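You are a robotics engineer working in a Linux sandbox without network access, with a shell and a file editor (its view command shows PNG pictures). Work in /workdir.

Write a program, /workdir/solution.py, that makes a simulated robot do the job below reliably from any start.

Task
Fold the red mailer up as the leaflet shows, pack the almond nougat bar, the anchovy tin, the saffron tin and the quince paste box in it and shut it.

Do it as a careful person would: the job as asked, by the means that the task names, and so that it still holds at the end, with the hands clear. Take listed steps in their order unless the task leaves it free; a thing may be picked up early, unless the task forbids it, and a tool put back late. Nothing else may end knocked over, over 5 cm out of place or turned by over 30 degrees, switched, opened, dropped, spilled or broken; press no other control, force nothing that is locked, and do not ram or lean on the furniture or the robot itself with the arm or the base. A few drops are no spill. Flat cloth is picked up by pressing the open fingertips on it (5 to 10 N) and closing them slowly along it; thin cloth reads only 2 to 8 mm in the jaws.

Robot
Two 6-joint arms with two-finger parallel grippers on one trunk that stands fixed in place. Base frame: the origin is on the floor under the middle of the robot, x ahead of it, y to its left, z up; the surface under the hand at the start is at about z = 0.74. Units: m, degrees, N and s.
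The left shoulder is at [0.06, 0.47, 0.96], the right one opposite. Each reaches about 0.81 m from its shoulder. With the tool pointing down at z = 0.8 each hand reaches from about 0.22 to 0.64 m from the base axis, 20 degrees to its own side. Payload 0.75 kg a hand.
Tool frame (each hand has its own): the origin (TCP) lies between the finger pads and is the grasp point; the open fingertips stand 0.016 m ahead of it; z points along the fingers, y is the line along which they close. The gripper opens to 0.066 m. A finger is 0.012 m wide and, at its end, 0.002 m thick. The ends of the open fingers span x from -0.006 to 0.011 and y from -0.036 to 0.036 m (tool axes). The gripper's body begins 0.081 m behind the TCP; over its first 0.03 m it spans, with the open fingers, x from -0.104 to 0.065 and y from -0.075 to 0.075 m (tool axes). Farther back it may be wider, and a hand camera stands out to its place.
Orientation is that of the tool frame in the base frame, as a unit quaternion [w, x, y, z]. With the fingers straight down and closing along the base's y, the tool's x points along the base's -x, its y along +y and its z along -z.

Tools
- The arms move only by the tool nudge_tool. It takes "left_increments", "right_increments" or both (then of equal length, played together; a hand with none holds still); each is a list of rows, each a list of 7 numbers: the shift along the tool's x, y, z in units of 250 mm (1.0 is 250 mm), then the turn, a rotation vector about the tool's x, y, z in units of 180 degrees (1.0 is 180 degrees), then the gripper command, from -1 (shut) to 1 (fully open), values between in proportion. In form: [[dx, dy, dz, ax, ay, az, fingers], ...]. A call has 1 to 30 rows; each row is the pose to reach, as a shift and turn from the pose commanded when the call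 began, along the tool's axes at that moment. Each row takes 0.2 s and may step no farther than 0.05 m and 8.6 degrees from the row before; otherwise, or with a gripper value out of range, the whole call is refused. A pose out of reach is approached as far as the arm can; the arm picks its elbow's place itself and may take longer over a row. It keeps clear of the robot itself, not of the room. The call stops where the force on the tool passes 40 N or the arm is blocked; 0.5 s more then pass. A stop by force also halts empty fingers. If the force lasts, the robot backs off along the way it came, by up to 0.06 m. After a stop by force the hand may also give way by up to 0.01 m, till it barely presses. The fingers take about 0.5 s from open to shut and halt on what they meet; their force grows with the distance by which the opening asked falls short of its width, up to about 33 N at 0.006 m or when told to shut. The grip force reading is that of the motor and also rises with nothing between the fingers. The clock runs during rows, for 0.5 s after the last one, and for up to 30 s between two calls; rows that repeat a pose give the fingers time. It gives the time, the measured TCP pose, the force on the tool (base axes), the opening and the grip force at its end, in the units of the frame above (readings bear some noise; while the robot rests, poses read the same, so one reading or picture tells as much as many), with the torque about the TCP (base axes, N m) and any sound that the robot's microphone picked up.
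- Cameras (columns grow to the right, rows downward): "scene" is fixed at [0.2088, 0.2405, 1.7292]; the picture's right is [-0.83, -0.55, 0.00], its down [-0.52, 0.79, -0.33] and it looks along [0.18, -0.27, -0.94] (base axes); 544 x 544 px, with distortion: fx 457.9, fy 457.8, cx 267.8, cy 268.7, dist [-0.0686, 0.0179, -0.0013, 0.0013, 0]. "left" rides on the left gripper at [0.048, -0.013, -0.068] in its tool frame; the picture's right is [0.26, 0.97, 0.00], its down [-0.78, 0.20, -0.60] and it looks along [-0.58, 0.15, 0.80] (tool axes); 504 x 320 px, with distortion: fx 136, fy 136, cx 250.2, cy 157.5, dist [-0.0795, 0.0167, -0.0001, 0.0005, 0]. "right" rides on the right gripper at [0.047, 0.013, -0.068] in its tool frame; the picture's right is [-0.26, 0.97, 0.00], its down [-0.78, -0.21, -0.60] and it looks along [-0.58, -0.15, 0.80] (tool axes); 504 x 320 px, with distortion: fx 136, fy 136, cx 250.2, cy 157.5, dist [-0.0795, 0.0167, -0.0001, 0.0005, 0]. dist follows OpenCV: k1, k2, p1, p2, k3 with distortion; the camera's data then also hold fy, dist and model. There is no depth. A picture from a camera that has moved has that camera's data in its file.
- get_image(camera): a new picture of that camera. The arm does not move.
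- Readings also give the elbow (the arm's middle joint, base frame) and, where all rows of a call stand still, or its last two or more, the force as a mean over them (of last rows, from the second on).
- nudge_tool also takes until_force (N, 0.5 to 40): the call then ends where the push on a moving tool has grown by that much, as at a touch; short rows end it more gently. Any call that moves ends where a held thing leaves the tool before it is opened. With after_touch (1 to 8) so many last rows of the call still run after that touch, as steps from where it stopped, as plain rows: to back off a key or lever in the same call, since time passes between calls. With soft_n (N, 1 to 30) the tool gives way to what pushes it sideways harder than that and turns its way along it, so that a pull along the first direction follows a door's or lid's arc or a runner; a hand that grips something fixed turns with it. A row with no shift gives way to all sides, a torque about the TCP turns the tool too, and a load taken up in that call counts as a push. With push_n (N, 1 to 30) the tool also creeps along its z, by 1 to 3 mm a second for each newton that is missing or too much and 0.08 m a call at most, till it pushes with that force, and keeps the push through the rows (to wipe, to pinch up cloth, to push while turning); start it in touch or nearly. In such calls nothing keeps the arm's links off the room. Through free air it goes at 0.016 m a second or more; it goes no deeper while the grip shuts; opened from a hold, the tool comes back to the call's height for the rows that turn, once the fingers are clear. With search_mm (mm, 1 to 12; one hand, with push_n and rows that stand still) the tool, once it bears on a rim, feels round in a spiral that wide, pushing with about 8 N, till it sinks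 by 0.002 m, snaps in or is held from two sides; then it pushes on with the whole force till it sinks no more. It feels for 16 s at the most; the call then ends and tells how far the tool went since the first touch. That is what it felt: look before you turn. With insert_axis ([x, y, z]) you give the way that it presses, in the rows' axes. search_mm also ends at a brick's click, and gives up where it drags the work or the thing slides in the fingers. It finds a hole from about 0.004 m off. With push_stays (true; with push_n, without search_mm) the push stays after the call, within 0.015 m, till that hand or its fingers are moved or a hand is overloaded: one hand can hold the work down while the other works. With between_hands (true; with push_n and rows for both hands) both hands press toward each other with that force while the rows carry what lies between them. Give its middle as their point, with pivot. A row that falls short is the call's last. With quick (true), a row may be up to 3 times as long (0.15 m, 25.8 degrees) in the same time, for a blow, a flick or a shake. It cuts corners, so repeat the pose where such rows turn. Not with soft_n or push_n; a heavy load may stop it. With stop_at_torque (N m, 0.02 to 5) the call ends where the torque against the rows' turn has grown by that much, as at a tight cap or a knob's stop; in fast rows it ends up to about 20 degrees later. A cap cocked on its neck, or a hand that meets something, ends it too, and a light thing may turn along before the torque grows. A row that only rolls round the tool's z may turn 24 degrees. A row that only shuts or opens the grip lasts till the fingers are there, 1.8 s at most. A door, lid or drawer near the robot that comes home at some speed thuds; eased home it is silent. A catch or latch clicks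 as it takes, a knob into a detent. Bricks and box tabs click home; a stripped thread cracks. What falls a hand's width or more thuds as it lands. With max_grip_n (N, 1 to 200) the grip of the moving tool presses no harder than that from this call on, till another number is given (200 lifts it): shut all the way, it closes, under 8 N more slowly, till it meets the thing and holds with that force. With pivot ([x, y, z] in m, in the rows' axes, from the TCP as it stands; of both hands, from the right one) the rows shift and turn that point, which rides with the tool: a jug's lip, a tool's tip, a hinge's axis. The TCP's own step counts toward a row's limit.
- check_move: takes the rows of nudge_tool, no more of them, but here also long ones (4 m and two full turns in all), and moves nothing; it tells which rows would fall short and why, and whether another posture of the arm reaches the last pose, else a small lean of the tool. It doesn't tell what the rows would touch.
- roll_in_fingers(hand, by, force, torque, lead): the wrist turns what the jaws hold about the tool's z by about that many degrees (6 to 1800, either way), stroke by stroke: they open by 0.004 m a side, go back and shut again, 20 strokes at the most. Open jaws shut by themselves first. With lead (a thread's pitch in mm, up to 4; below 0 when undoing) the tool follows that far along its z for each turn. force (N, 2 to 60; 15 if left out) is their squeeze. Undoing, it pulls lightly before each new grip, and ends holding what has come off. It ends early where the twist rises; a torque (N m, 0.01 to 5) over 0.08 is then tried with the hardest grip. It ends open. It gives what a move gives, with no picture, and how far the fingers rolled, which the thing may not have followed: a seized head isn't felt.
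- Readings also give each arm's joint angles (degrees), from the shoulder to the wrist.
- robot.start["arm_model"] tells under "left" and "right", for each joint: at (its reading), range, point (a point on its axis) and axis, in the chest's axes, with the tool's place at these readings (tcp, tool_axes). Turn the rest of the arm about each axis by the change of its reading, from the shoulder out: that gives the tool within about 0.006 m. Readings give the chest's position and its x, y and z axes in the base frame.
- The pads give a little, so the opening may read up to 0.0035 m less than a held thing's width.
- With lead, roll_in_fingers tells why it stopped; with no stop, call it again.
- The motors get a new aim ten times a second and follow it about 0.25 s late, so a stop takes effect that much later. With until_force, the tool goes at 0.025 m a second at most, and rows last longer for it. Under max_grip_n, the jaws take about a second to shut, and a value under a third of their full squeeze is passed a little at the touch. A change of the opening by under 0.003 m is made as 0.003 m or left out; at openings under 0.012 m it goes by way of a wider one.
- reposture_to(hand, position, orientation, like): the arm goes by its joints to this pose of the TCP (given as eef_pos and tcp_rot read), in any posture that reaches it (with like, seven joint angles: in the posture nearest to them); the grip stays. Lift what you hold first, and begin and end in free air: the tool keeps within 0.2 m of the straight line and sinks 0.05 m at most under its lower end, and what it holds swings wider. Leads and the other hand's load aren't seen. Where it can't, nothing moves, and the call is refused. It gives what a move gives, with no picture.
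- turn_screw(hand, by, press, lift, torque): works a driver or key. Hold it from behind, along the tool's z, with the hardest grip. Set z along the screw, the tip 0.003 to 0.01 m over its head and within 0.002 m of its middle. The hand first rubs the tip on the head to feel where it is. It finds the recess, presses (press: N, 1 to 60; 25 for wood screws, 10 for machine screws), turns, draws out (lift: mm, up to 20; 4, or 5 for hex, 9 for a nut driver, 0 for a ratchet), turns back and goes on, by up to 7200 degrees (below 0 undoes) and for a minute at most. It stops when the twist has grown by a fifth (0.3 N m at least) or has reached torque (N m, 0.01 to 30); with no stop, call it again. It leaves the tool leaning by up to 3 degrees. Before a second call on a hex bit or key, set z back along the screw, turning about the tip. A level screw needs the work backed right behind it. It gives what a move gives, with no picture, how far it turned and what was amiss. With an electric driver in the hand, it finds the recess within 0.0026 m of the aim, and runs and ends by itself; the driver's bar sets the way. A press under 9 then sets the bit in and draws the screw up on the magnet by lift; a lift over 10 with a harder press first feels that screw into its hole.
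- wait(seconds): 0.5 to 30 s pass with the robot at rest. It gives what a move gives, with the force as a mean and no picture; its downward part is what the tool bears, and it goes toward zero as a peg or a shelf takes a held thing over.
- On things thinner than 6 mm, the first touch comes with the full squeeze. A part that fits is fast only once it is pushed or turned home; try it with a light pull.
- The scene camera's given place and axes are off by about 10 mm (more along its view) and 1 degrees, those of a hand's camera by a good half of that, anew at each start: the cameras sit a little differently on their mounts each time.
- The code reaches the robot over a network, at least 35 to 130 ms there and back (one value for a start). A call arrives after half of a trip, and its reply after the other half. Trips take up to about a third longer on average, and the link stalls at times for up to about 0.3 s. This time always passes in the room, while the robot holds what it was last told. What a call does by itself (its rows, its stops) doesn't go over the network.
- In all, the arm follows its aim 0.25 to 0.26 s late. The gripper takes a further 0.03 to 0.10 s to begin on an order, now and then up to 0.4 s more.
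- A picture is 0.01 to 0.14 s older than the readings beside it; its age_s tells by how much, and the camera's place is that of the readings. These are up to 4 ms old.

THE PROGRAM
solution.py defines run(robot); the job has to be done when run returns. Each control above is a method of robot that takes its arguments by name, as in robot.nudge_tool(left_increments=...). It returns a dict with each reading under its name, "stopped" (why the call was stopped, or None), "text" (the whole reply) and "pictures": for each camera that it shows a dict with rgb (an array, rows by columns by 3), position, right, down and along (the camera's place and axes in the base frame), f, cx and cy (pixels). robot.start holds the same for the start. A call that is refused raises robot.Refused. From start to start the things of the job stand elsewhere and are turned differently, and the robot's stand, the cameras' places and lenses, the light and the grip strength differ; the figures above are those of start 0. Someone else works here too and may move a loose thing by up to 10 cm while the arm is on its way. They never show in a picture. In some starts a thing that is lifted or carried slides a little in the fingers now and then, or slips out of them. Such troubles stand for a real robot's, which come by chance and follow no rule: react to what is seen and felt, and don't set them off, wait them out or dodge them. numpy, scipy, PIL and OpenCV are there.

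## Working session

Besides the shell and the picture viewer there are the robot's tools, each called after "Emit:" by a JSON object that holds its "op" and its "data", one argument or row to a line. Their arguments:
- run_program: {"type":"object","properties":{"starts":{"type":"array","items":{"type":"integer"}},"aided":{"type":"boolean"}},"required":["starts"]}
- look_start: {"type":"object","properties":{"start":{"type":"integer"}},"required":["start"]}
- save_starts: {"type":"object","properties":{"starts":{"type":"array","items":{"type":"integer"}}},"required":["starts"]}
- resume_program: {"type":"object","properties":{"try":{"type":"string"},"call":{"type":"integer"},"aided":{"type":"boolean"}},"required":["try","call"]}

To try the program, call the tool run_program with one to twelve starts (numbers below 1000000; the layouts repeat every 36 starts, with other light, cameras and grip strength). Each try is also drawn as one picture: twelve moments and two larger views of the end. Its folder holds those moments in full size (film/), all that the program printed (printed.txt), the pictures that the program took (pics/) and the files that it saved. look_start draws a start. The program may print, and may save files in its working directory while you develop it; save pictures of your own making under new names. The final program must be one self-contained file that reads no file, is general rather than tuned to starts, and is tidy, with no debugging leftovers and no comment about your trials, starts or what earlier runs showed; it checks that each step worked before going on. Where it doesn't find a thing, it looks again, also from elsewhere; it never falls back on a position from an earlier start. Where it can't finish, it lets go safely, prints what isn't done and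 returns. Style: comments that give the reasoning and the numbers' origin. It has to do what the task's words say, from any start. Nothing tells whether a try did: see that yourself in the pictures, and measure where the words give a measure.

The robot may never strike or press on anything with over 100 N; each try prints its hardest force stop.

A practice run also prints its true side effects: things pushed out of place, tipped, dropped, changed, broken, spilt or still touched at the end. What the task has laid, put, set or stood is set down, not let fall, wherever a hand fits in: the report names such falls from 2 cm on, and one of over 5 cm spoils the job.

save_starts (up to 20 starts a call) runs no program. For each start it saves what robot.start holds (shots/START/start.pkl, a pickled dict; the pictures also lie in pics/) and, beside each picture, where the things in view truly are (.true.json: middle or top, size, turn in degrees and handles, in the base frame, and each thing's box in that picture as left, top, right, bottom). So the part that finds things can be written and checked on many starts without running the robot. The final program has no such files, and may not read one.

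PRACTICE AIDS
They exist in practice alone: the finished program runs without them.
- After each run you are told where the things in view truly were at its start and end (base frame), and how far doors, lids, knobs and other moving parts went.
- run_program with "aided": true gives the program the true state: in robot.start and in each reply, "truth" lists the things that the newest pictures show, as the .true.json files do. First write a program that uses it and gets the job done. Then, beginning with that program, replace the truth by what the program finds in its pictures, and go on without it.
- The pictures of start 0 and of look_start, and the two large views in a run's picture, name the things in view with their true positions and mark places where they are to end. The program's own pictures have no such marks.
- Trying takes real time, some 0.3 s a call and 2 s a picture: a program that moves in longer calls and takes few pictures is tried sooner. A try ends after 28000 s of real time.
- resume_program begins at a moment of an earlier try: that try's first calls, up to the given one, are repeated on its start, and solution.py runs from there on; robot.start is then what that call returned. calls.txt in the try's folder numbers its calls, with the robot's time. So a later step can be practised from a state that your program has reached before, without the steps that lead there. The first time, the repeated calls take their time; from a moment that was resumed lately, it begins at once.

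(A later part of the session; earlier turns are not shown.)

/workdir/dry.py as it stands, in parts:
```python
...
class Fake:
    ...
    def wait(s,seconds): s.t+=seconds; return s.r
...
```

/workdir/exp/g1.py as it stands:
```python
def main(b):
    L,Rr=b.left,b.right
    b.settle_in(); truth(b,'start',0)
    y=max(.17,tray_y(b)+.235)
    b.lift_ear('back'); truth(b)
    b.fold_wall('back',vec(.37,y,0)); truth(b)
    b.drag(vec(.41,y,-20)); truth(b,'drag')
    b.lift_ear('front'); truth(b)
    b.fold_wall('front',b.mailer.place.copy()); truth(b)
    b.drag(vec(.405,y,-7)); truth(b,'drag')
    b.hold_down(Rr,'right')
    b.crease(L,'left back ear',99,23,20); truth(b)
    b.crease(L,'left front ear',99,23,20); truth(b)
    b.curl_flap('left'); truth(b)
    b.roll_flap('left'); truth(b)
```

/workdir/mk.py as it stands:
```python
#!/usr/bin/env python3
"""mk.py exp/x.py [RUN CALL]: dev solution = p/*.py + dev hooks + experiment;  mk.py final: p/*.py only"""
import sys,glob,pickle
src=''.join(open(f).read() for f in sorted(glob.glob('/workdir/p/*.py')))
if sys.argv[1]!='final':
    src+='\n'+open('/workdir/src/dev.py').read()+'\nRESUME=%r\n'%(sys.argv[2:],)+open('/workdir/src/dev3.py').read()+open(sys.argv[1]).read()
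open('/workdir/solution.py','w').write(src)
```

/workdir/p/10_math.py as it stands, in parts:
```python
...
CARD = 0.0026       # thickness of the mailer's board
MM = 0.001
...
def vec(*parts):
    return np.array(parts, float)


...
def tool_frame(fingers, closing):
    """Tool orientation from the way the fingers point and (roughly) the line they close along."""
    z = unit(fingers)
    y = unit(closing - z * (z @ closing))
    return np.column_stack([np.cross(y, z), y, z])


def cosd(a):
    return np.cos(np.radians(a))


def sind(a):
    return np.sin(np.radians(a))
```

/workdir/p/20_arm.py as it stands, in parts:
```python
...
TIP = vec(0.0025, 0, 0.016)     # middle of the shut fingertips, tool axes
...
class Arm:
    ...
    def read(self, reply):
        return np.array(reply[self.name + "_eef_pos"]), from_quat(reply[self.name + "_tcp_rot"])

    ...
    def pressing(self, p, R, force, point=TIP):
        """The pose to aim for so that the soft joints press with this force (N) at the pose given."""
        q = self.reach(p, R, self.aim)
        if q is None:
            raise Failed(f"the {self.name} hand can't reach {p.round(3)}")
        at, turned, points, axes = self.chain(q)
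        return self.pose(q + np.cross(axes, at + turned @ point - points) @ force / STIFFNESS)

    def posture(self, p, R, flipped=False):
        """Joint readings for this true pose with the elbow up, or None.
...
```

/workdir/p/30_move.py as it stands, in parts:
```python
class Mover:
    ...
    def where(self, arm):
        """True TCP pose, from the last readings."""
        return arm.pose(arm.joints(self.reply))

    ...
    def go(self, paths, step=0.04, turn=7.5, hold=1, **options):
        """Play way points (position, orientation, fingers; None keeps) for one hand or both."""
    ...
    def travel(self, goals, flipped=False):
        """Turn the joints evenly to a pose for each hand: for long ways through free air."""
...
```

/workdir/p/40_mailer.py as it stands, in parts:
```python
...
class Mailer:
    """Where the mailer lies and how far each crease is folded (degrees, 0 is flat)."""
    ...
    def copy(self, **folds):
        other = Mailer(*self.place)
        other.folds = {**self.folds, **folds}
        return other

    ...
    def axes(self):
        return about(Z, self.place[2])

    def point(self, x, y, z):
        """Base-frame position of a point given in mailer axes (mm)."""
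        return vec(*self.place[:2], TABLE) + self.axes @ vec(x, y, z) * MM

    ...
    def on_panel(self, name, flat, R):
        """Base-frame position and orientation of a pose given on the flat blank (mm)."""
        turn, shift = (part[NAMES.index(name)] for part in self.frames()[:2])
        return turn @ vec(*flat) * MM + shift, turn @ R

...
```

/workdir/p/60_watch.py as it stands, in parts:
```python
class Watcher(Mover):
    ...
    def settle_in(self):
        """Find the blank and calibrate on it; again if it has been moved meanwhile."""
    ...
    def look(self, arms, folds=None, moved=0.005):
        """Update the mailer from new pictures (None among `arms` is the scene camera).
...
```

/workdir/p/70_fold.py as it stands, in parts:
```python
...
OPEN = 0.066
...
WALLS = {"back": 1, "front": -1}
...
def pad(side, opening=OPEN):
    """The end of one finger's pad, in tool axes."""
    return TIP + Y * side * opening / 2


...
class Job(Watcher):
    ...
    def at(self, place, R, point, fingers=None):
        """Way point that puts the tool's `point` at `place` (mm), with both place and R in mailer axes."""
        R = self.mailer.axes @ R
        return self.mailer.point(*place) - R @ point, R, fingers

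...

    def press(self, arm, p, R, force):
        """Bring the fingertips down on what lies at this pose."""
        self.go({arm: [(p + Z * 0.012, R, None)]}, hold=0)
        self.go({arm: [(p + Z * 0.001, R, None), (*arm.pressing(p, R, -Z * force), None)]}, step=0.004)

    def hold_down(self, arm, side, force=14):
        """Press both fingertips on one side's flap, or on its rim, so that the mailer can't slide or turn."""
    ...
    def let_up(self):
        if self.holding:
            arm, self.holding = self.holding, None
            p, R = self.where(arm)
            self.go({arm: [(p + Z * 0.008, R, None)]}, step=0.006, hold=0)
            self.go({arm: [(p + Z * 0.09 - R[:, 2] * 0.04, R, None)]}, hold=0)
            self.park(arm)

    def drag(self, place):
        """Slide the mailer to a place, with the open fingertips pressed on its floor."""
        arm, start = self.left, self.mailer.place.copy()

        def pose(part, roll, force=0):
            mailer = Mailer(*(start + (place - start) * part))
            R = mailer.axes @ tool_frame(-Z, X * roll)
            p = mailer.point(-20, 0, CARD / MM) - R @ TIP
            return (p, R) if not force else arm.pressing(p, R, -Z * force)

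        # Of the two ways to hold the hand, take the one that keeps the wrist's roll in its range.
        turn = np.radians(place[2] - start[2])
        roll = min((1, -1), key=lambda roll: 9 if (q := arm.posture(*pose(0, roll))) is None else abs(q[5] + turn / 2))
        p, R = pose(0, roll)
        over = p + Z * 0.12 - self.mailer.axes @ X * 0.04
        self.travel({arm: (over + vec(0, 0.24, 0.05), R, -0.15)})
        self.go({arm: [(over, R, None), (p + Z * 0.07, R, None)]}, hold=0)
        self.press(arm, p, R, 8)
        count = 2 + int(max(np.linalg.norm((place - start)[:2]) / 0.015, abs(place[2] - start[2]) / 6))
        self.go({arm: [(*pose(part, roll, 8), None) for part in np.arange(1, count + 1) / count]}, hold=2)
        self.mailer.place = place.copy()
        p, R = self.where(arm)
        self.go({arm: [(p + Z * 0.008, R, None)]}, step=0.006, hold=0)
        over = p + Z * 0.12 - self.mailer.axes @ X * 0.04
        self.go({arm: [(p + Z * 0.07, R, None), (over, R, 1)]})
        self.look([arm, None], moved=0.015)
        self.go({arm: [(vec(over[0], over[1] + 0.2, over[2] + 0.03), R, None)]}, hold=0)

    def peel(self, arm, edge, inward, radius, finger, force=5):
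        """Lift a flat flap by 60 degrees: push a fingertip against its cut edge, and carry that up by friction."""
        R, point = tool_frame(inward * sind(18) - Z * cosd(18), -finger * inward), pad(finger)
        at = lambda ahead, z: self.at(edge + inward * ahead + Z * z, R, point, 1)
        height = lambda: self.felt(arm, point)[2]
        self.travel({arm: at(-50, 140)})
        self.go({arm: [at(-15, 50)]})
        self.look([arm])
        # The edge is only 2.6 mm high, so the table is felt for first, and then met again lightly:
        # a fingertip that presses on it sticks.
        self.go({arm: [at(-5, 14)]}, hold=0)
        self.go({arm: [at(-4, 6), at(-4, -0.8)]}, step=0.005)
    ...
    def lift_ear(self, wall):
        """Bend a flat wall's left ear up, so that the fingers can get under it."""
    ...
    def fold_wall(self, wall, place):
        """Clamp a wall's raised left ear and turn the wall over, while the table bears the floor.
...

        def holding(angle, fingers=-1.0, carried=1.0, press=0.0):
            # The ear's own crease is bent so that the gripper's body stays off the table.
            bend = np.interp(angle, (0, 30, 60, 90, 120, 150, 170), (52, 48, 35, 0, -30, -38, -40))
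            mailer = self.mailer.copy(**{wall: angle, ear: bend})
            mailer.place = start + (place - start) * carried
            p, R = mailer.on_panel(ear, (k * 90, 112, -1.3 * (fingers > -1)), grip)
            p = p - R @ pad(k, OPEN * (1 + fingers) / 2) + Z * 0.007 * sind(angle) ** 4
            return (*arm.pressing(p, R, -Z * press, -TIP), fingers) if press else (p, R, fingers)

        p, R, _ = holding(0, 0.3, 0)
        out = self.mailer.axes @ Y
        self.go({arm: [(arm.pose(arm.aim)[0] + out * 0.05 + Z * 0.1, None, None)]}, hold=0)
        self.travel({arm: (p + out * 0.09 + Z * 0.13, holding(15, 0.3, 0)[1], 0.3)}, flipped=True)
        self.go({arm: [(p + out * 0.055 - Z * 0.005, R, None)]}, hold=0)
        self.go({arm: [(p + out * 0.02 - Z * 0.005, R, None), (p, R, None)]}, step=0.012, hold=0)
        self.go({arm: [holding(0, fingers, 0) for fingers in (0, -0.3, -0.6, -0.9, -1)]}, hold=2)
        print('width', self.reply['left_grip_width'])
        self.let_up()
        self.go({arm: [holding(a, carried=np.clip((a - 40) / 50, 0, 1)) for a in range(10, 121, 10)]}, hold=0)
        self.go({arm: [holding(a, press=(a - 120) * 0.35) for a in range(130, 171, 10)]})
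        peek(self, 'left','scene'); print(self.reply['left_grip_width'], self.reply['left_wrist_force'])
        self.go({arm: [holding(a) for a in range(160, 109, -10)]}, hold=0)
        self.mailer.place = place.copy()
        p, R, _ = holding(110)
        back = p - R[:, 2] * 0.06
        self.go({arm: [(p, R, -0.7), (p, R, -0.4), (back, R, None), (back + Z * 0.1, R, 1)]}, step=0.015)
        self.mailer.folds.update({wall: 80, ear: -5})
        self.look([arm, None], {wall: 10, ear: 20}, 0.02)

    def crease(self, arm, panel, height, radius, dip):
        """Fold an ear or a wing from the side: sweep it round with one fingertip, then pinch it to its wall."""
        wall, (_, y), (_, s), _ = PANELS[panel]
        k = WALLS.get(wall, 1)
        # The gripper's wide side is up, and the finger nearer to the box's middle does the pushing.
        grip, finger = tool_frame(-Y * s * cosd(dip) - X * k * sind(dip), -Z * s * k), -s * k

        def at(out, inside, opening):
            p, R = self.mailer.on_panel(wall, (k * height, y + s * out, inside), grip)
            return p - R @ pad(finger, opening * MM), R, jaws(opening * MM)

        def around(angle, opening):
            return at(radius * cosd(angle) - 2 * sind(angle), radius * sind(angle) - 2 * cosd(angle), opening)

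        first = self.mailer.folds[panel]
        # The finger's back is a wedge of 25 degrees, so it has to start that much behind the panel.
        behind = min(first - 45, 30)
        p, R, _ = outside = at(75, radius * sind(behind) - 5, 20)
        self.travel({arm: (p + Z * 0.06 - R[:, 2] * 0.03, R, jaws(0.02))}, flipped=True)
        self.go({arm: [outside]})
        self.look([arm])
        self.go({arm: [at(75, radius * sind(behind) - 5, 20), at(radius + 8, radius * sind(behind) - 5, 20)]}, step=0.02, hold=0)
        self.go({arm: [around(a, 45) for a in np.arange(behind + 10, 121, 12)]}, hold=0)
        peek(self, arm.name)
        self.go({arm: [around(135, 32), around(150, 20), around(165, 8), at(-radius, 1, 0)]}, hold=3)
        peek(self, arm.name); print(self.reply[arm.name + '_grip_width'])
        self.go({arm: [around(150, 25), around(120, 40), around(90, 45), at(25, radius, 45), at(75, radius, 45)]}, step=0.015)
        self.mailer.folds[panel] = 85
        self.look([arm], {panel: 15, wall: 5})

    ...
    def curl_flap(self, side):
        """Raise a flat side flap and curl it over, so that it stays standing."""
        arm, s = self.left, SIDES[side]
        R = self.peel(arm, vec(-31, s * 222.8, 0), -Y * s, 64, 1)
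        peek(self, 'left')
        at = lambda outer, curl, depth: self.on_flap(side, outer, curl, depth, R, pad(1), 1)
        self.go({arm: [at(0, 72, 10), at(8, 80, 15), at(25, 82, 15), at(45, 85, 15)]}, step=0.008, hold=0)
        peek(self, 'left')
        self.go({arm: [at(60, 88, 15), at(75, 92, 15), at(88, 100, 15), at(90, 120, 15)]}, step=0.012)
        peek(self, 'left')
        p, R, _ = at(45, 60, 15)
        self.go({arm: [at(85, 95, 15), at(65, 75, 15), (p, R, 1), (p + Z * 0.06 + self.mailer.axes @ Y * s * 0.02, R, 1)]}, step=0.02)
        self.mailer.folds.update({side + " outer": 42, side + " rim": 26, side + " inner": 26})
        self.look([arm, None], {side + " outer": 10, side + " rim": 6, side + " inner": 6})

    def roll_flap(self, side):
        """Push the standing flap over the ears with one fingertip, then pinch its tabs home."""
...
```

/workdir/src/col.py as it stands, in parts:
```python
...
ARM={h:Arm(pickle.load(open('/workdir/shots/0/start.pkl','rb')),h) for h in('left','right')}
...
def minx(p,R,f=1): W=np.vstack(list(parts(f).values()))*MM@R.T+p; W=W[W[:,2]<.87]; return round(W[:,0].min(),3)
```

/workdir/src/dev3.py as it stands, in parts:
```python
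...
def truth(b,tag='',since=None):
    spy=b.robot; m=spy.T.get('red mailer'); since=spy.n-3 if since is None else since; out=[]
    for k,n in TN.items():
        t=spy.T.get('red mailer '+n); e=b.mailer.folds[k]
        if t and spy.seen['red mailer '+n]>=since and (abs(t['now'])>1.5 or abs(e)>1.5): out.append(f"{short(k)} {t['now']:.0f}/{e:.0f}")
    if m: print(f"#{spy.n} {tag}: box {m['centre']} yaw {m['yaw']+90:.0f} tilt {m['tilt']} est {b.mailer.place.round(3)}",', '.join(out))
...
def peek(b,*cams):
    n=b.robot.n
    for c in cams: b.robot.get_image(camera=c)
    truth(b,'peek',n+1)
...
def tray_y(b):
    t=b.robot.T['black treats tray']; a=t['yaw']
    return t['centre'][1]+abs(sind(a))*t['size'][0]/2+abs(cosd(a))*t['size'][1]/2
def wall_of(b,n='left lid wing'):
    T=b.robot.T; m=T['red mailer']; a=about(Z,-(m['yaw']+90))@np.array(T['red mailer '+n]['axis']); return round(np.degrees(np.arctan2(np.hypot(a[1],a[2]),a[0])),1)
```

Emit:
{"op": "resume_program", "data": {
  "try": "023_start5",
  "call": 66,
  "aided": true
}}

```text
start 5: the program ran to its end; ended at 222 s after 20 calls; force stops 0; side effects: none; picture: runs/025_start5/film.png
truly, at the start (base frame, m): red mailer middle [0.344, 0.061, 0.741], turned -80.0 degrees; almond nougat bar middle [0.395, -0.266, 0.752], turned 75.0 degrees; red mailer inside top [0.348, 0.061, 0.743], turned -80.0 degrees; anchovy tin middle [0.47, -0.287, 0.752], turned 75.0 degrees; saffron tin middle [0.555, -0.354, 0.752], turned 165.0 degrees; quince paste box middle [0.577, -0.273, 0.752], turned 165.0 degrees; red mailer back wall middle [0.431, 0.075, 0.741], turned to -0.0 degrees (shut 90.0, open 0.0); red mailer front wall middle [0.258, 0.046, 0.741], turned to 0.0 degrees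 (shut 90.0, open 0.0); red mailer right outer wall middle [0.365, -0.065, 0.741], turned to -0.0 degrees (shut 90.0, open 0.0); red mailer right back ear middle [0.45, -0.044, 0.741], turned to 0.0 degrees (shut 90.0, open 0.0); red mailer right front ear middle [0.279, -0.073, 0.741], turned to -0.0 degrees (shut 90.0, open 0.0); red mailer left outer wall middle [0.323, 0.186, 0.741], turned to -0.0 degrees (shut 90.0, open 0.0); black treats tray middle [0.489, -0.292, 0.746], turned 75.0 degrees; red mailer right wall top middle [0.371, -0.097, 0.741], turned to 0.0 degrees (shut 90.0, open 0.0); red mailer left back ear middle [0.41, 0.194, 0.741], turned to 0.0 degrees (shut 90.0, open 0.0); red mailer left front ear middle [0.239, 0.166, 0.741], turned to -0.0 degrees (shut 90.0, open 0.0)
truly, at the end (base frame, m): red mailer middle [0.348, 0.18, 0.741], turned -99.0 degrees; almond nougat bar middle [0.395, -0.266, 0.752], turned 75.0 degrees; red mailer inside top [0.352, 0.179, 0.743], turned -99.0 degrees; anchovy tin middle [0.47, -0.287, 0.752], turned 75.0 degrees; saffron tin middle [0.555, -0.354, 0.752], turned 165.0 degrees; quince paste box middle [0.577, -0.273, 0.752], turned 165.0 degrees; red mailer left back ear middle [0.424, 0.29, 0.769], turned to 4.0 degrees (shut 90.0, open 0.0); red mailer left outer wall middle [0.368, 0.306, 0.742], turned to 0.6 degrees (shut 90.0, open 0.0); red mailer left lid wing middle [0.428, 0.277, 0.858], turned to 0.0 degrees (shut 90.0, open 0.0); red mailer left wall top middle [0.373, 0.338, 0.742], turned to 1.0 degrees (shut 90.0, open 0.0); red mailer left inner wall middle [0.377, 0.369, 0.744], turned to 1.1 degrees (shut 90.0, open 0.0); red mailer back wall middle [0.407, 0.17, 0.771], turned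 to 87.3 degrees (shut 90.0, open 0.0); red mailer lid middle [0.412, 0.17, 0.857], turned to -0.1 degrees (shut 90.0, open 0.0); red mailer left front ear middle [0.281, 0.313, 0.743], turned to 1.3 degrees (shut 90.0, open 0.0); red mailer tuck flap middle [0.416, 0.169, 0.939], turned to 0.0 degrees (shut 90.0, open 0.0); red mailer front wall middle [0.261, 0.193, 0.742], turned to 1.1 degrees (shut 90.0, open 0.0)
truly, parts that move: red mailer back wall turns from 90 (shut) to 0 (open) degrees: -0 at the start, -0 to 147.5 on the way, 87.3 at the end; red mailer front wall turns from 90 (shut) to 0 (open) degrees: 0 at the start, 0 to 1.3 on the way, 1.1 at the end; red mailer right outer wall turns from 90 (shut) to 0 (open) degrees: -0 at the start, -0 to -0 on the way, -0 at the end; red mailer right back ear turns from 90 (shut) to 0 (open) degrees: 0 at the start, 0 to 0 on the way, 0 at the end; red mailer right front ear turns from 90 (shut) to 0 (open) degrees: -0 at the start, -0 to -0 on the way, -0 at the end; red mailer left outer wall turns from 90 (shut) to 0 (open) degrees: -0 at the start, -0 to 2.4 on the way, 0.6 at the end; red mailer right wall top turns from 90 (shut) to 0 (open) degrees: 0 at the start, 0 to 0 on the way, 0 at the end; red mailer left back ear turns from 90 (shut) to 0 (open) degrees: 0 at the start, -29.9 to 8.4 on the way, 4 at the end
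90 back 92.2 ear 4.6 [0.368, 0.172, 0.776] -2.0 13 [-6.5, 0.1, 9.1] 0.0018
released back 77.3 ear 3.1 [0.363, 0.174, 0.741] 1.0 0 [-9.7, -0.7, 5.2] 0.0227
#70 : box [0.363, 0.174, 0.741] yaw 1 tilt 0 est [0.366 0.169 0.047] back 77/77, LBE 3/13
up back 146.0 ear -27.8 [0.369, 0.173, 0.742] 1.0 0 [6.3, 1.9, 0.0] 0.0028
waited back 147.3 ear -28.4 [0.369, 0.172, 0.742] 0.0 1 [5.6, 0.2, -0.5] 0.0024
90 back 90.8 ear 7.7 [0.356, 0.177, 0.747] -5.0 3 [-6.9, 0.2, 6.8] 0.0018
released back 81.4 ear 3.9 [0.355, 0.177, 0.741] -4.0 0 [-6.9, 0.8, 5.4] 0.0231
#77 : box [0.355, 0.177, 0.741] yaw -4 tilt 0 est [ 0.358  0.172 -4.396] back 82/82, LBE 4/4
up back 146.1 ear -28.0 [0.36, 0.175, 0.742] -4.0 1 [7.1, 1.1, 0.4] 0.0028
waited back 148.7 ear -29.9 [0.355, 0.174, 0.745] -6.0 2 [1.9, 0.2, 3.4] 0.0021
90 back 90.6 ear 8.4 [0.348, 0.18, 0.749] -9.0 4 [-8.3, 0.0, 5.4] 0.0018
released back 87.1 ear 4.0 [0.348, 0.18, 0.741] -9.0 0 [-7.6, 0.5, 5.3] 0.0227
#86 : box [0.348, 0.18, 0.741] yaw -9 tilt 0 est [ 0.352  0.208 -9.009] back 87/87, LBE 4/24
real 673
```

```bash
cd /workdir
python3 - <<'E'
s=open('p/70_fold.py').read()
a=s.index("        def holding(angle"); b=s.index("        p, R, _ = holding(0, 0.3, 0)")
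s=s[:a]+'''        def holding(angle, fingers=-1.0, carried=1.0):
            # The ear's own crease is bent so that the gripper's body stays off the table.
            bend = np.interp(angle, (0, 30, 60, 90, 120, 135, 152), (52, 48, 30, 5, -3, -18, -30))
            mailer = self.mailer.copy(**{wall: angle, ear: bend})
            mailer.place = start + (place - start) * carried
            p, R = mailer.on_panel(ear, (k * 92, 112, -1.3 * (fingers > -1)), grip)
            return p - R @ pad(k, OPEN * (1 + fingers) / 2) + Z * 0.003 * sind(angle) ** 2, R, fingers

'''+s[b:]
a=s.index("        self.go({arm: [holding(a, press="); b=s.index("    def crease(")
s=s[:a]+'''        self.go({arm: [holding(135), holding(152)]})
        self.reply = self.robot.wait(seconds=25)    # a crease that is held goes on setting
        self.go({arm: [holding(a) for a in (135, 120, 100, 90)]}, hold=0)
        self.mailer.place = place.copy()
        p, R, _ = holding(85)
        back = p - R[:, 2] * 0.06
        self.go({arm: [(p, R, -0.8), (p, R, -0.4), (back, R, None), (back + Z * 0.1, R, 1)]}, step=0.015)
        self.mailer.folds.update({wall: 83, ear: 3})
        self.look([arm, None], {wall: 8, ear: 10, f"right {wall} ear": 8}, 0.015)

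'''+s[b:]
s=s.replace('''        self.go({arm: [around(a, 45) for a in np.arange(behind + 10, 121, 12)]}, hold=0)
        peek(self, arm.name)
        self.go({arm: [around(135, 32), around(150, 20), around(165, 8), at(-radius, 1, 0)]}, hold=3)
        peek(self, arm.name); print(self.reply[arm.name + '_grip_width'])
        self.go({arm: [around(150, 25), around(120, 40), around(90, 45), at(25, radius, 45), at(75, radius, 45)]}, step=0.015)
''','''        self.go({arm: [around(a, radius + 14) for a in np.linspace(behind + 10, 95, 9)]}, hold=0)
        peek(self, arm.name)
        # From here on the other finger backs the wall.
        self.go({arm: [around(a, radius * sind(a) + 3) for a in (105, 120, 135, 148)] + [around(155, 8)]}, hold=2)
        peek(self, arm.name); print(self.reply[arm.name + '_grip_width'])
        self.reply = self.robot.wait(seconds=6)
        self.go({arm: [around(a, radius * sind(a) + 5) for a in (135, 115)]
                 + [around(90, radius + 14), at(25, radius, radius + 14), at(75, radius, radius + 14)]}, step=0.015)
''')
s=s.replace("p, R = self.mailer.on_panel(wall, (k * height, y + s * out, inside), grip)","p, R = upright.on_panel(wall, (k * height, y + s * out, inside), grip)")
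s=s.replace("        def at(out, inside, opening):\n","        def at(out, inside, opening):\n            upright = self.mailer.copy(**{wall: 86}) if wall in WALLS else self.mailer\n")
s=s.replace("self.mailer.folds[panel] = 85","self.mailer.folds[panel] = 78")
open('p/70_fold.py','w').write(s)
E
python3 mk.py exp/g1.py && python3 dry.py 0 5 13 | grep -v '^width\|^0.00'
```

```text
real 1
start 0 sim time 282
real 1
start 5 sim time 285
FAIL [('main', 1059), ('fold_wall', 894), ('go', 231)] Failed("the left hand can't reach [0.425 0.399 0.907]")
real 1
start 13 sim time 180
```

```bash
cd /workdir && python3 - <<'E'
s=open('p/70_fold.py').read()
s=s.replace('''    def press(self, arm''','''    def survey(self, folds=None, moved=0.005):
        """Look at the mailer from its left, and from above, without turning the wrist over."""
        arm, flipped = self.left, self.left.aim[4] < 0
        if flipped:
            p, R = self.mailer.point(0, 0, 140) + vec(-0.02, 0.2, 0), tool_frame(vec(0.1, -0.55, -1), -X)
        else:
            p, R = self.mailer.point(0, 0, 150) + vec(-0.05, 0.19, 0), tool_frame(-Z, vec(1, 0.5, 0))
        self.travel({arm: (p, R, 1)}, flipped)
        self.look([arm, None], folds, moved)

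    def press(self, arm''')
s=s.replace('''        self.go({arm: [(p, R, -0.8), (p, R, -0.4), (back, R, None), (back + Z * 0.1, R, 1)]}, step=0.015)''','''        self.go({arm: [(p, R, -0.8), (p, R, -0.4), (back, R, None), (back + vec(0, 0.02, 0.02), R, None)]}, step=0.015, hold=0)''')
s=s.replace('''self.look([arm, None], {wall: 8, ear: 10, f"right {wall} ear": 8}, 0.015)''','''self.survey({wall: 8, ear: 10, f"right {wall} ear": 8}, 0.015)''')
s=s.replace('''        self.look([arm, None], moved=0.015)
        self.go({arm: [(vec(over[0], over[1] + 0.2, over[2] + 0.03), R, None)]}, hold=0)
''','''        self.go({arm: [(over + vec(0, 0.15, 0.03), R, None)]}, hold=0)
        self.survey(moved=0.015)
''')
s=s.replace("self.go({arm: [(p + Z * 0.07, R, None), (over, R, 1)]})","self.go({arm: [(p + Z * 0.07, R, None), (over, R, None)]}, hold=0)")
s=s.replace("self.look([arm], {panel: 15, wall: 5})","self.survey({panel: 15, wall: 5})")
s=s.replace("self.look([arm, None], {side","self.survey({side")
open('p/70_fold.py','w').write(s)
E
python3 mk.py exp/g1.py && python3 dry.py -g 0 | grep -v '^width\|^0.00' | grep -i 'survey\|fail'; python3 dry.py 5 13 6 | grep -v '^width\|^0.00'
```

```text
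real 1
start 5 sim time 331
real 1
start 13 sim time 324
FAIL [('main', 1069), ('fold_wall', 904), ('go', 231)] Failed("the left hand can't reach [0.425 0.479 0.827]")
real 1
start 6 sim time 188
```

Emit:
{"op": "run_program", "data": {
  "starts": [0,13],
  "aided": true
}}

```text
start 0: the program ran to its end; ended at 223 s after 100 calls; force stops 0; side effects: parcel right inner is still touched; picture: runs/026_start0/film.png
truly, at the start (base frame, m): red mailer middle [0.35, 0.148, 0.741], turned -80.0 degrees; almond nougat bar middle [0.328, -0.225, 0.752], turned 67.0 degrees; red mailer inside top [0.354, 0.149, 0.743], turned -80.0 degrees; anchovy tin middle [0.4, -0.255, 0.752], turned 67.0 degrees; saffron tin middle [0.476, -0.333, 0.752], turned 157.0 degrees; quince paste box middle [0.508, -0.255, 0.752], turned 157.0 degrees; red mailer right outer wall middle [0.372, 0.023, 0.741], turned to -0.0 degrees (shut 90.0, open 0.0); red mailer right front ear middle [0.286, 0.014, 0.741], turned to -0.0 degrees (shut 90.0, open 0.0); red mailer right wall top middle [0.378, -0.009, 0.741], turned to 0.0 degrees (shut 90.0, open 0.0); red mailer front wall middle [0.264, 0.133, 0.741], turned to 0.0 degrees (shut 90.0, open 0.0); red mailer right back ear middle [0.457, 0.044, 0.741], turned to 0.0 degrees (shut 90.0, open 0.0); red mailer right inner wall middle [0.384, -0.04, 0.741], turned to 0.0 degrees (shut 90.0, open 0.0); red mailer back wall middle [0.437, 0.164, 0.741], turned to -0.0 degrees (shut 90.0, open 0.0); black treats tray middle [0.418, -0.263, 0.746], turned 67.0 degrees; red mailer left outer wall middle [0.328, 0.274, 0.741], turned to -0.0 degrees (shut 90.0, open 0.0); red mailer right lid wing middle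 [0.542, 0.072, 0.741], turned to 0.0 degrees (shut 90.0, open 0.0)
truly, at the end (base frame, m): red mailer middle [0.394, 0.165, 0.742], turned -96.0 degrees; almond nougat bar middle [0.328, -0.225, 0.752], turned 67.0 degrees; red mailer inside top [0.398, 0.164, 0.743], turned -96.0 degrees; anchovy tin middle [0.4, -0.255, 0.752], turned 67.0 degrees; saffron tin middle [0.476, -0.333, 0.752], turned 157.0 degrees; quince paste box middle [0.508, -0.255, 0.752], turned 157.0 degrees; red mailer right inner wall middle [0.374, -0.026, 0.741], turned to 0.3 degrees (shut 90.0, open 0.0); red mailer right wall top middle [0.378, 0.006, 0.741], turned to -0.2 degrees (shut 90.0, open 0.0); red mailer left front ear middle [0.319, 0.291, 0.754], turned to 27.4 degrees (shut 90.0, open 0.0); red mailer right outer wall middle [0.381, 0.038, 0.742], turned to -0.2 degrees (shut 90.0, open 0.0); red mailer right back ear middle [0.449, 0.038, 0.769], turned to -13.4 degrees (shut 90.0, open 0.0); red mailer left wall top middle [0.409, 0.324, 0.742], turned to 0.8 degrees (shut 90.0, open 0.0); red mailer right front ear middle [0.295, 0.053, 0.742], turned to 0.8 degrees (shut 90.0, open 0.0); red mailer left inner wall middle [0.413, 0.355, 0.742], turned to -0.0 degrees (shut 90.0, open 0.0); red mailer left outer wall middle [0.406, 0.292, 0.742], turned to 0.1 degrees (shut 90.0, open 0.0); red mailer right lid wing middle [0.454, 0.05, 0.858], turned to 0.1 degrees (shut 90.0, open 0.0)
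truly, parts that move: red mailer right outer wall turns from 90 (shut) to 0 (open) degrees: -0 at the start, -0.2 to 0.7 on the way, -0.2 at the end; red mailer right front ear turns from 90 (shut) to 0 (open) degrees: -0 at the start, -0 to 0.8 on the way, 0.8 at the end; red mailer right wall top turns from 90 (shut) to 0 (open) degrees: 0 at the start, -0.2 to 0 on the way, -0.2 at the end; red mailer front wall turns from 90 (shut) to 0 (open) degrees: 0 at the start, 0 to 0.9 on the way, 0.8 at the end; red mailer right back ear turns from 90 (shut) to 0 (open) degrees: 0 at the start, -13.4 to 0.2 on the way, -13.4 at the end; red mailer right inner wall turns from 90 (shut) to 0 (open) degrees: 0 at the start, 0 to 0.4 on the way, 0.3 at the end; red mailer back wall turns from 90 (shut) to 0 (open) degrees: -0 at the start, -0 to 147.6 on the way, 83.9 at the end; red mailer left outer wall turns from 90 (shut) to 0 (open) degrees: -0 at the start, -0 to 3.5 on the way, 0.1 at the end
#36 start: box [0.35, 0.148, 0.741] yaw 10 tilt 0 est [0.357 0.148 9.414] 
#48 pushed table 1.7 at [ 77.1 149.4   1.9] aim [ 63.8 139.3   0.1] F [4. 6. 5.]
#51 : box [0.349, 0.148, 0.742] yaw 10 tilt 0 est [0.357 0.148 9.817] LBE 29/27
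width 0.0018
#69 : box [0.367, 0.172, 0.742] yaw -1 tilt 0 est [ 0.371  0.171 -1.396] back 88/88, LBE 4/3
#81 drag: box [0.395, 0.165, 0.741] yaw -6 tilt 0 est [ 0.402  0.163 -7.046] back 84/84, LBE 4/3
#93 pushed table 1.5 at [-87.4 148.6   1.7] aim [-91.3 140.9   1.8] F [4. 5. 4.]
#96 : box [0.394, 0.165, 0.742] yaw -6 tilt 0 est [ 0.401  0.164 -6.1  ] LFE 27/24, RBE -13/0
REACH 100 [('left hand out of reach, approached as far as the arm can', "row 4 (row 4: the arm would meet the robot's body; short by 0.008 m and 1.0 degrees)")]
FAIL [('main', 1069), ('fold_wall', 892), ('go', 238), ('play', 289)] Failed('a pose was out of reach')
real 889

start 13: the program ran to its end; ended at 228 s after 101 calls; force stops 0; side effects: parcel right inner is still touched; picture: runs/026_start13/film.png
truly, at the start (base frame, m): red mailer middle [0.406, 0.235, 0.741], turned -82.0 degrees; almond nougat bar middle [0.448, -0.284, 0.752], turned 155.0 degrees; red mailer inside top [0.41, 0.236, 0.743], turned -82.0 degrees; anchovy tin middle [0.481, -0.213, 0.752], turned 155.0 degrees; saffron tin middle [0.561, -0.141, 0.752], turned -115.0 degrees; quince paste box middle [0.485, -0.105, 0.752], turned -115.0 degrees; black treats tray middle [0.489, -0.195, 0.746], turned 155.0 degrees; red mailer right front ear middle [0.338, 0.103, 0.741], turned to -0.0 degrees (shut 90.0, open 0.0); red mailer front wall middle [0.319, 0.222, 0.741], turned to 0.0 degrees (shut 90.0, open 0.0); red mailer right outer wall middle [0.425, 0.109, 0.741], turned to -0.0 degrees (shut 90.0, open 0.0); red mailer right wall top middle [0.429, 0.077, 0.741], turned to 0.0 degrees (shut 90.0, open 0.0); red mailer right inner wall middle [0.434, 0.045, 0.741], turned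 to 0.0 degrees (shut 90.0, open 0.0); red mailer right back ear middle [0.509, 0.128, 0.741], turned to 0.0 degrees (shut 90.0, open 0.0); red mailer left front ear middle [0.303, 0.342, 0.741], turned to -0.0 degrees (shut 90.0, open 0.0); red mailer back wall middle [0.494, 0.248, 0.741], turned to -0.0 degrees (shut 90.0, open 0.0); red mailer left outer wall middle [0.388, 0.361, 0.741], turned to -0.0 degrees (shut 90.0, open 0.0)
truly, at the end (base frame, m): red mailer middle [0.399, 0.207, 0.742], turned -97.0 degrees; almond nougat bar middle [0.448, -0.284, 0.752], turned 155.0 degrees; red mailer inside top [0.403, 0.206, 0.743], turned -97.0 degrees; anchovy tin middle [0.481, -0.213, 0.752], turned 155.0 degrees; saffron tin middle [0.561, -0.141, 0.752], turned -115.0 degrees; quince paste box middle [0.485, -0.105, 0.752], turned -115.0 degrees; red mailer right inner wall middle [0.374, 0.017, 0.741], turned to 0.2 degrees (shut 90.0, open 0.0); red mailer left front ear middle [0.328, 0.335, 0.754], turned to 27.7 degrees (shut 90.0, open 0.0); red mailer right wall top middle [0.378, 0.048, 0.741], turned to -0.1 degrees (shut 90.0, open 0.0); red mailer right outer wall middle [0.383, 0.08, 0.742], turned to -0.2 degrees (shut 90.0, open 0.0); red mailer right back ear middle [0.45, 0.079, 0.769], turned to -11.7 degrees (shut 90.0, open 0.0); red mailer left outer wall middle [0.415, 0.333, 0.742], turned to 0.1 degrees (shut 90.0, open 0.0); red mailer right front ear middle [0.297, 0.098, 0.742], turned to 0.9 degrees (shut 90.0, open 0.0); red mailer left wall top middle [0.419, 0.366, 0.742], turned to 0.8 degrees (shut 90.0, open 0.0); red mailer left inner wall middle [0.423, 0.397, 0.742], turned to 0.4 degrees (shut 90.0, open 0.0); red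 mailer front wall middle [0.312, 0.218, 0.742], turned to 0.1 degrees (shut 90.0, open 0.0)
truly, parts that move: red mailer right front ear turns from 90 (shut) to 0 (open) degrees: -0 at the start, -0 to 0.9 on the way, 0.9 at the end; red mailer front wall turns from 90 (shut) to 0 (open) degrees: 0 at the start, 0 to 1.1 on the way, 0.1 at the end; red mailer right outer wall turns from 90 (shut) to 0 (open) degrees: -0 at the start, -0.2 to 0.8 on the way, -0.2 at the end; red mailer right wall top turns from 90 (shut) to 0 (open) degrees: 0 at the start, -0.2 to 0 on the way, -0.1 at the end; red mailer right inner wall turns from 90 (shut) to 0 (open) degrees: 0 at the start, 0 to 0.3 on the way, 0.2 at the end; red mailer right back ear turns from 90 (shut) to 0 (open) degrees: 0 at the start, -11.7 to 0.3 on the way, -11.7 at the end; red mailer left front ear turns from 90 (shut) to 0 (open) degrees: -0 at the start, -0 to 60.7 on the way, 27.7 at the end; red mailer back wall turns from 90 (shut) to 0 (open) degrees: -0 at the start, -0 to 146.6 on the way, 83.4 at the end
#36 start: box [0.406, 0.235, 0.741] yaw 8 tilt 0 est [0.408 0.232 8.029] 
#48 pushed table 1.3 at [ 77.1 149.3   1.7] aim [ 67.9 133.    1.2] F [6. 8. 4.]
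#51 : box [0.405, 0.234, 0.742] yaw 8 tilt 0 est [0.408 0.232 8.192] LBE 27/27
width 0.0018
#69 : box [0.368, 0.214, 0.742] yaw -1 tilt 0 est [ 0.369  0.212 -1.369] back 87/87, LBE 4/4
#81 drag: box [0.4, 0.208, 0.741] yaw -8 tilt 0 est [ 0.401  0.205 -7.758] back 83/84, LBE 4/4
#93 pushed table 1.5 at [-84.3 149.5   1.9] aim [-89.  140.6   1.3] F [-0.  7.  5.]
#96 : box [0.399, 0.207, 0.742] yaw -7 tilt 0 est [ 0.4    0.204 -7.649] LFE 28/26, RBE -12/6
REACH 101 [('left hand out of reach, approached as far as the arm can', "row 3 (row 3: the arm would meet the robot's body; short by 0.009 m and 0.0 degrees)")]
FAIL [('main', 1069), ('fold_wall', 893), ('go', 238), ('play', 289)] Failed('a pose was out of reach')
real 897
```

```bash
cd /workdir && cat > /tmp/t5.py <<'E'
exec(open('/workdir/src/a2.py').read())
A=ARM['left']; lim=np.degrees(A.limits.copy()); A.limits=A.limits*1.5
def holding(m,wall,angle,d=20):
    k=WALLS[wall]; ear=f'left {wall} ear'; grip=tool_frame(-Y*cosd(d)-X*k*sind(d),-Z*k)
    bend=np.interp(angle,(0,30,60,90,120,135,152),(52,48,30,5,-3,-18,-30))
    p,R=m.copy(**{wall:angle,ear:bend}).on_panel(ear,(k*92,112,0),grip); return p-R@TIP+Z*.003*sind(angle)**2,R
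def margin(poses):
    worst=(99,0); mx=9
    for p,R in poses:
        q=A.posture(p,R,True)
        if q is None: return '  none     '
        q=np.degrees(q); mg=np.minimum(q-lim[:,0],lim[:,1]-q); worst=min(worst,(mg.min(),mg.argmin()+1)); mx=min(mx,minx(p,R,0))
    return f'{worst[0]:3.0f}(J{worst[1]}) {mx:.3f}'
for y in(.14,.21,.28):
  for x,yaw in((.42,-11),(.41,-14),(.40,-17),(.39,-20),(.38,-23),(.405,-7),(.42,0)):
    m=Mailer(x,y,yaw); out=m.axes@Y; r=[]
    for wall in('back','front'):
        p,R=holding(m,wall,85)
        r.append(margin([holding(m,wall,a) for a in(90,105,120,135,152)]+[(p-R[:,2]*.045+Z*.025,R)]))
    p,R=holding(m,'front',0)
    print(y,x,yaw,'back end',r[0],'| front start',margin([holding(m,'front',a) for a in(0,20,40)]+[(p+out*.055,R)]),'| front end',r[1])
E
python3 /tmp/t5.py
```

```text
0.14 0.42 -11 back end  17(J2) 0.373 | front start  36(J3) 0.210 | front end  21(J2) 0.333
0.14 0.41 -14 back end  16(J2) 0.372 | front start  37(J3) 0.210 | front end  20(J5) 0.334
0.14 0.4 -17 back end  15(J2) 0.372 | front start  37(J2) 0.211 | front end  18(J5) 0.336
0.14 0.39 -20 back end  14(J2) 0.372 | front start  36(J2) 0.213 | front end  16(J5) 0.338
0.14 0.38 -23 back end  14(J2) 0.372 | front start  36(J2) 0.215 | front end  14(J5) 0.339
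0.14 0.405 -7 back end  20(J2) 0.345 | front start  29(J3) 0.181 | front end  23(J2) 0.303
0.14 0.42 0 back end  23(J2) 0.335 | front start  26(J3) 0.176 | front end  25(J2) 0.293
0.21 0.42 -11 back end  17(J2) 0.373 | front start  34(J3) 0.210 | front end  16(J5) 0.333
0.21 0.41 -14 back end  16(J2) 0.372 | front start  35(J3) 0.210 | front end  15(J5) 0.334
0.21 0.4 -17 back end  15(J2) 0.372 | front start  36(J3) 0.211 | front end  13(J5) 0.336
0.21 0.39 -20 back end  15(J2) 0.372 | front start  37(J3) 0.213 | front end  11(J5) 0.338
0.21 0.38 -23 back end  14(J2) 0.372 | front start  35(J4) 0.215 | front end   9(J5) 0.339
0.21 0.405 -7 back end  20(J2) 0.345 | front start  28(J3) 0.181 | front end  21(J5) 0.303
0.21 0.42 0 back end  22(J2) 0.335 | front start  25(J3) 0.176 | front end  25(J2) 0.293
0.28 0.42 -11 back end  15(J5) 0.373 | front start  35(J4) 0.210 | front end  10(J5) 0.333
0.28 0.41 -14 back end  13(J5) 0.372 | front start  33(J4) 0.210 | front end   9(J5) 0.334
0.28 0.4 -17 back end  12(J5) 0.372 | front start  31(J4) 0.211 | front end   7(J5) 0.336
0.28 0.39 -20 back end  10(J5) 0.372 | front start  29(J4) 0.213 | front end   5(J5) 0.338
0.28 0.38 -23 back end   8(J5) 0.372 | front start  27(J4) 0.215 | front end   4(J5) 0.339
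0.28 0.405 -7 back end  19(J5) 0.345 | front start  29(J3) 0.181 | front end  15(J5) 0.303
0.28 0.42 0 back end  21(J2) 0.335 | front start  26(J3) 0.176 | front end  19(J5) 0.293
```

```bash
cd /workdir && python3 - <<'E'
s=open('p/70_fold.py').read()
s=s.replace('''        back = p - R[:, 2] * 0.06
        self.go({arm: [(p, R, -0.8), (p, R, -0.4), (back, R, None), (back + vec(0, 0.02, 0.02), R, None)]}, step=0.015, hold=0)''','''        self.go({arm: [(p, R, -0.8), (p, R, -0.4), (p - R[:, 2] * 0.05 + Z * 0.02, R, None)]}, step=0.015, hold=0)''')
a=s.index("    def drag("); b=s.index("    def peel(")
s=s[:a]+'''    def drag(self, place):
        """Slide the mailer to a place: by its front wall, or, while that lies flat, with the
        open fingertips pressed on its floor."""
        arm, start, wall = self.left, self.mailer.place.copy(), self.mailer.folds["front"] > 60
        if np.linalg.norm((place - start)[:2]) < 0.012 and abs(place[2] - start[2]) < 5:
            return
        self.let_up()

        def pose(part, roll):
            mailer = Mailer(*(start + (place - start) * part))
            R = mailer.axes @ tool_frame(-Z + X * 0.07 * wall, X * roll)
            return mailer.point(*((-61.5, 0, 25) if wall else (-22, 0, CARD / MM))) - R @ TIP, R

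        # Of the two ways to hold the hand, take the one that keeps the wrist's roll in its range.
        turn = np.radians(place[2] - start[2])
        roll = min((1, -1), key=lambda roll: 9 if (q := arm.posture(*pose(0, roll))) is None else abs(q[5] + turn / 2))
        p, R = pose(0, roll)
        over = lambda p: self.mailer.point(-62, 0, 130) + Z * 0.016
        self.travel({arm: (over(p) + vec(0, 0.24, 0.04), R, 0.2 if wall else 1)})
        self.go({arm: [(over(p), R, None)]})
        self.look([arm])
        start = self.mailer.place.copy()
        p, R = pose(0, roll)
        count = 2 + int(max(np.linalg.norm((place - start)[:2]) / 0.012, abs(place[2] - start[2]) / 6))
        parts = np.sin(np.linspace(0, np.pi / 2, count + 2)) ** 2
        self.go({arm: [(p + Z * 0.05, R, None)]}, hold=0)
        if wall:
            self.go({arm: [(p, R, None), (p, R, -0.3), (p, R, -0.7), (p, R, -1)]}, hold=2)
            self.go({arm: [(*pose(part, roll), None) for part in parts]}, hold=2)
        else:
            self.press(arm, p, R, 8)
            self.go({arm: [(*arm.pressing(*pose(part, roll), -Z * 8), None) for part in parts]}, hold=2)
        self.mailer.place = place.copy()
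        p, R = self.where(arm)
        self.go({arm: [(p, R, -0.3), (p, R, 0)] if wall else [(p + Z * 0.008, R, None)]}, step=0.006, hold=0)
        self.go({arm: [(p + Z * 0.05, R, None), (over(p), R, None), (over(p) + vec(0, 0.2, 0.03), R, None)]}, hold=0)
        self.survey(moved=0.015)

'''+s[b:]
open('p/70_fold.py','w').write(s)
E
cat > exp/g1.py <<'E'
def main(b):
    L,Rr=b.left,b.right
    b.settle_in(); truth(b,'start',0)
    y=max(.17,tray_y(b)+.235)
    b.lift_ear('back'); truth(b)
    b.fold_wall('back',vec(.42,y,-17)); truth(b)
    b.drag(vec(.42,y,-17)); truth(b,'drag')
    b.lift_ear('front'); truth(b)
    b.fold_wall('front',vec(.41,y,-5)); truth(b)
    b.drag(vec(.41,y,-5)); truth(b,'drag')
    b.hold_down(Rr,'right')
    b.crease(L,'left back ear',99,23,20); truth(b)
    b.crease(L,'left front ear',99,23,20); truth(b)
    b.curl_flap('left'); truth(b)
    b.roll_flap('left'); truth(b)
E
python3 mk.py exp/g1.py && python3 dry.py 0 5 13 6 | grep -v '^width\|^0.00'
```

```text
real 1
start 0 sim time 298
real 1
start 5 sim time 301
real 1
start 13 sim time 296
real 1
start 6 sim time 295
```

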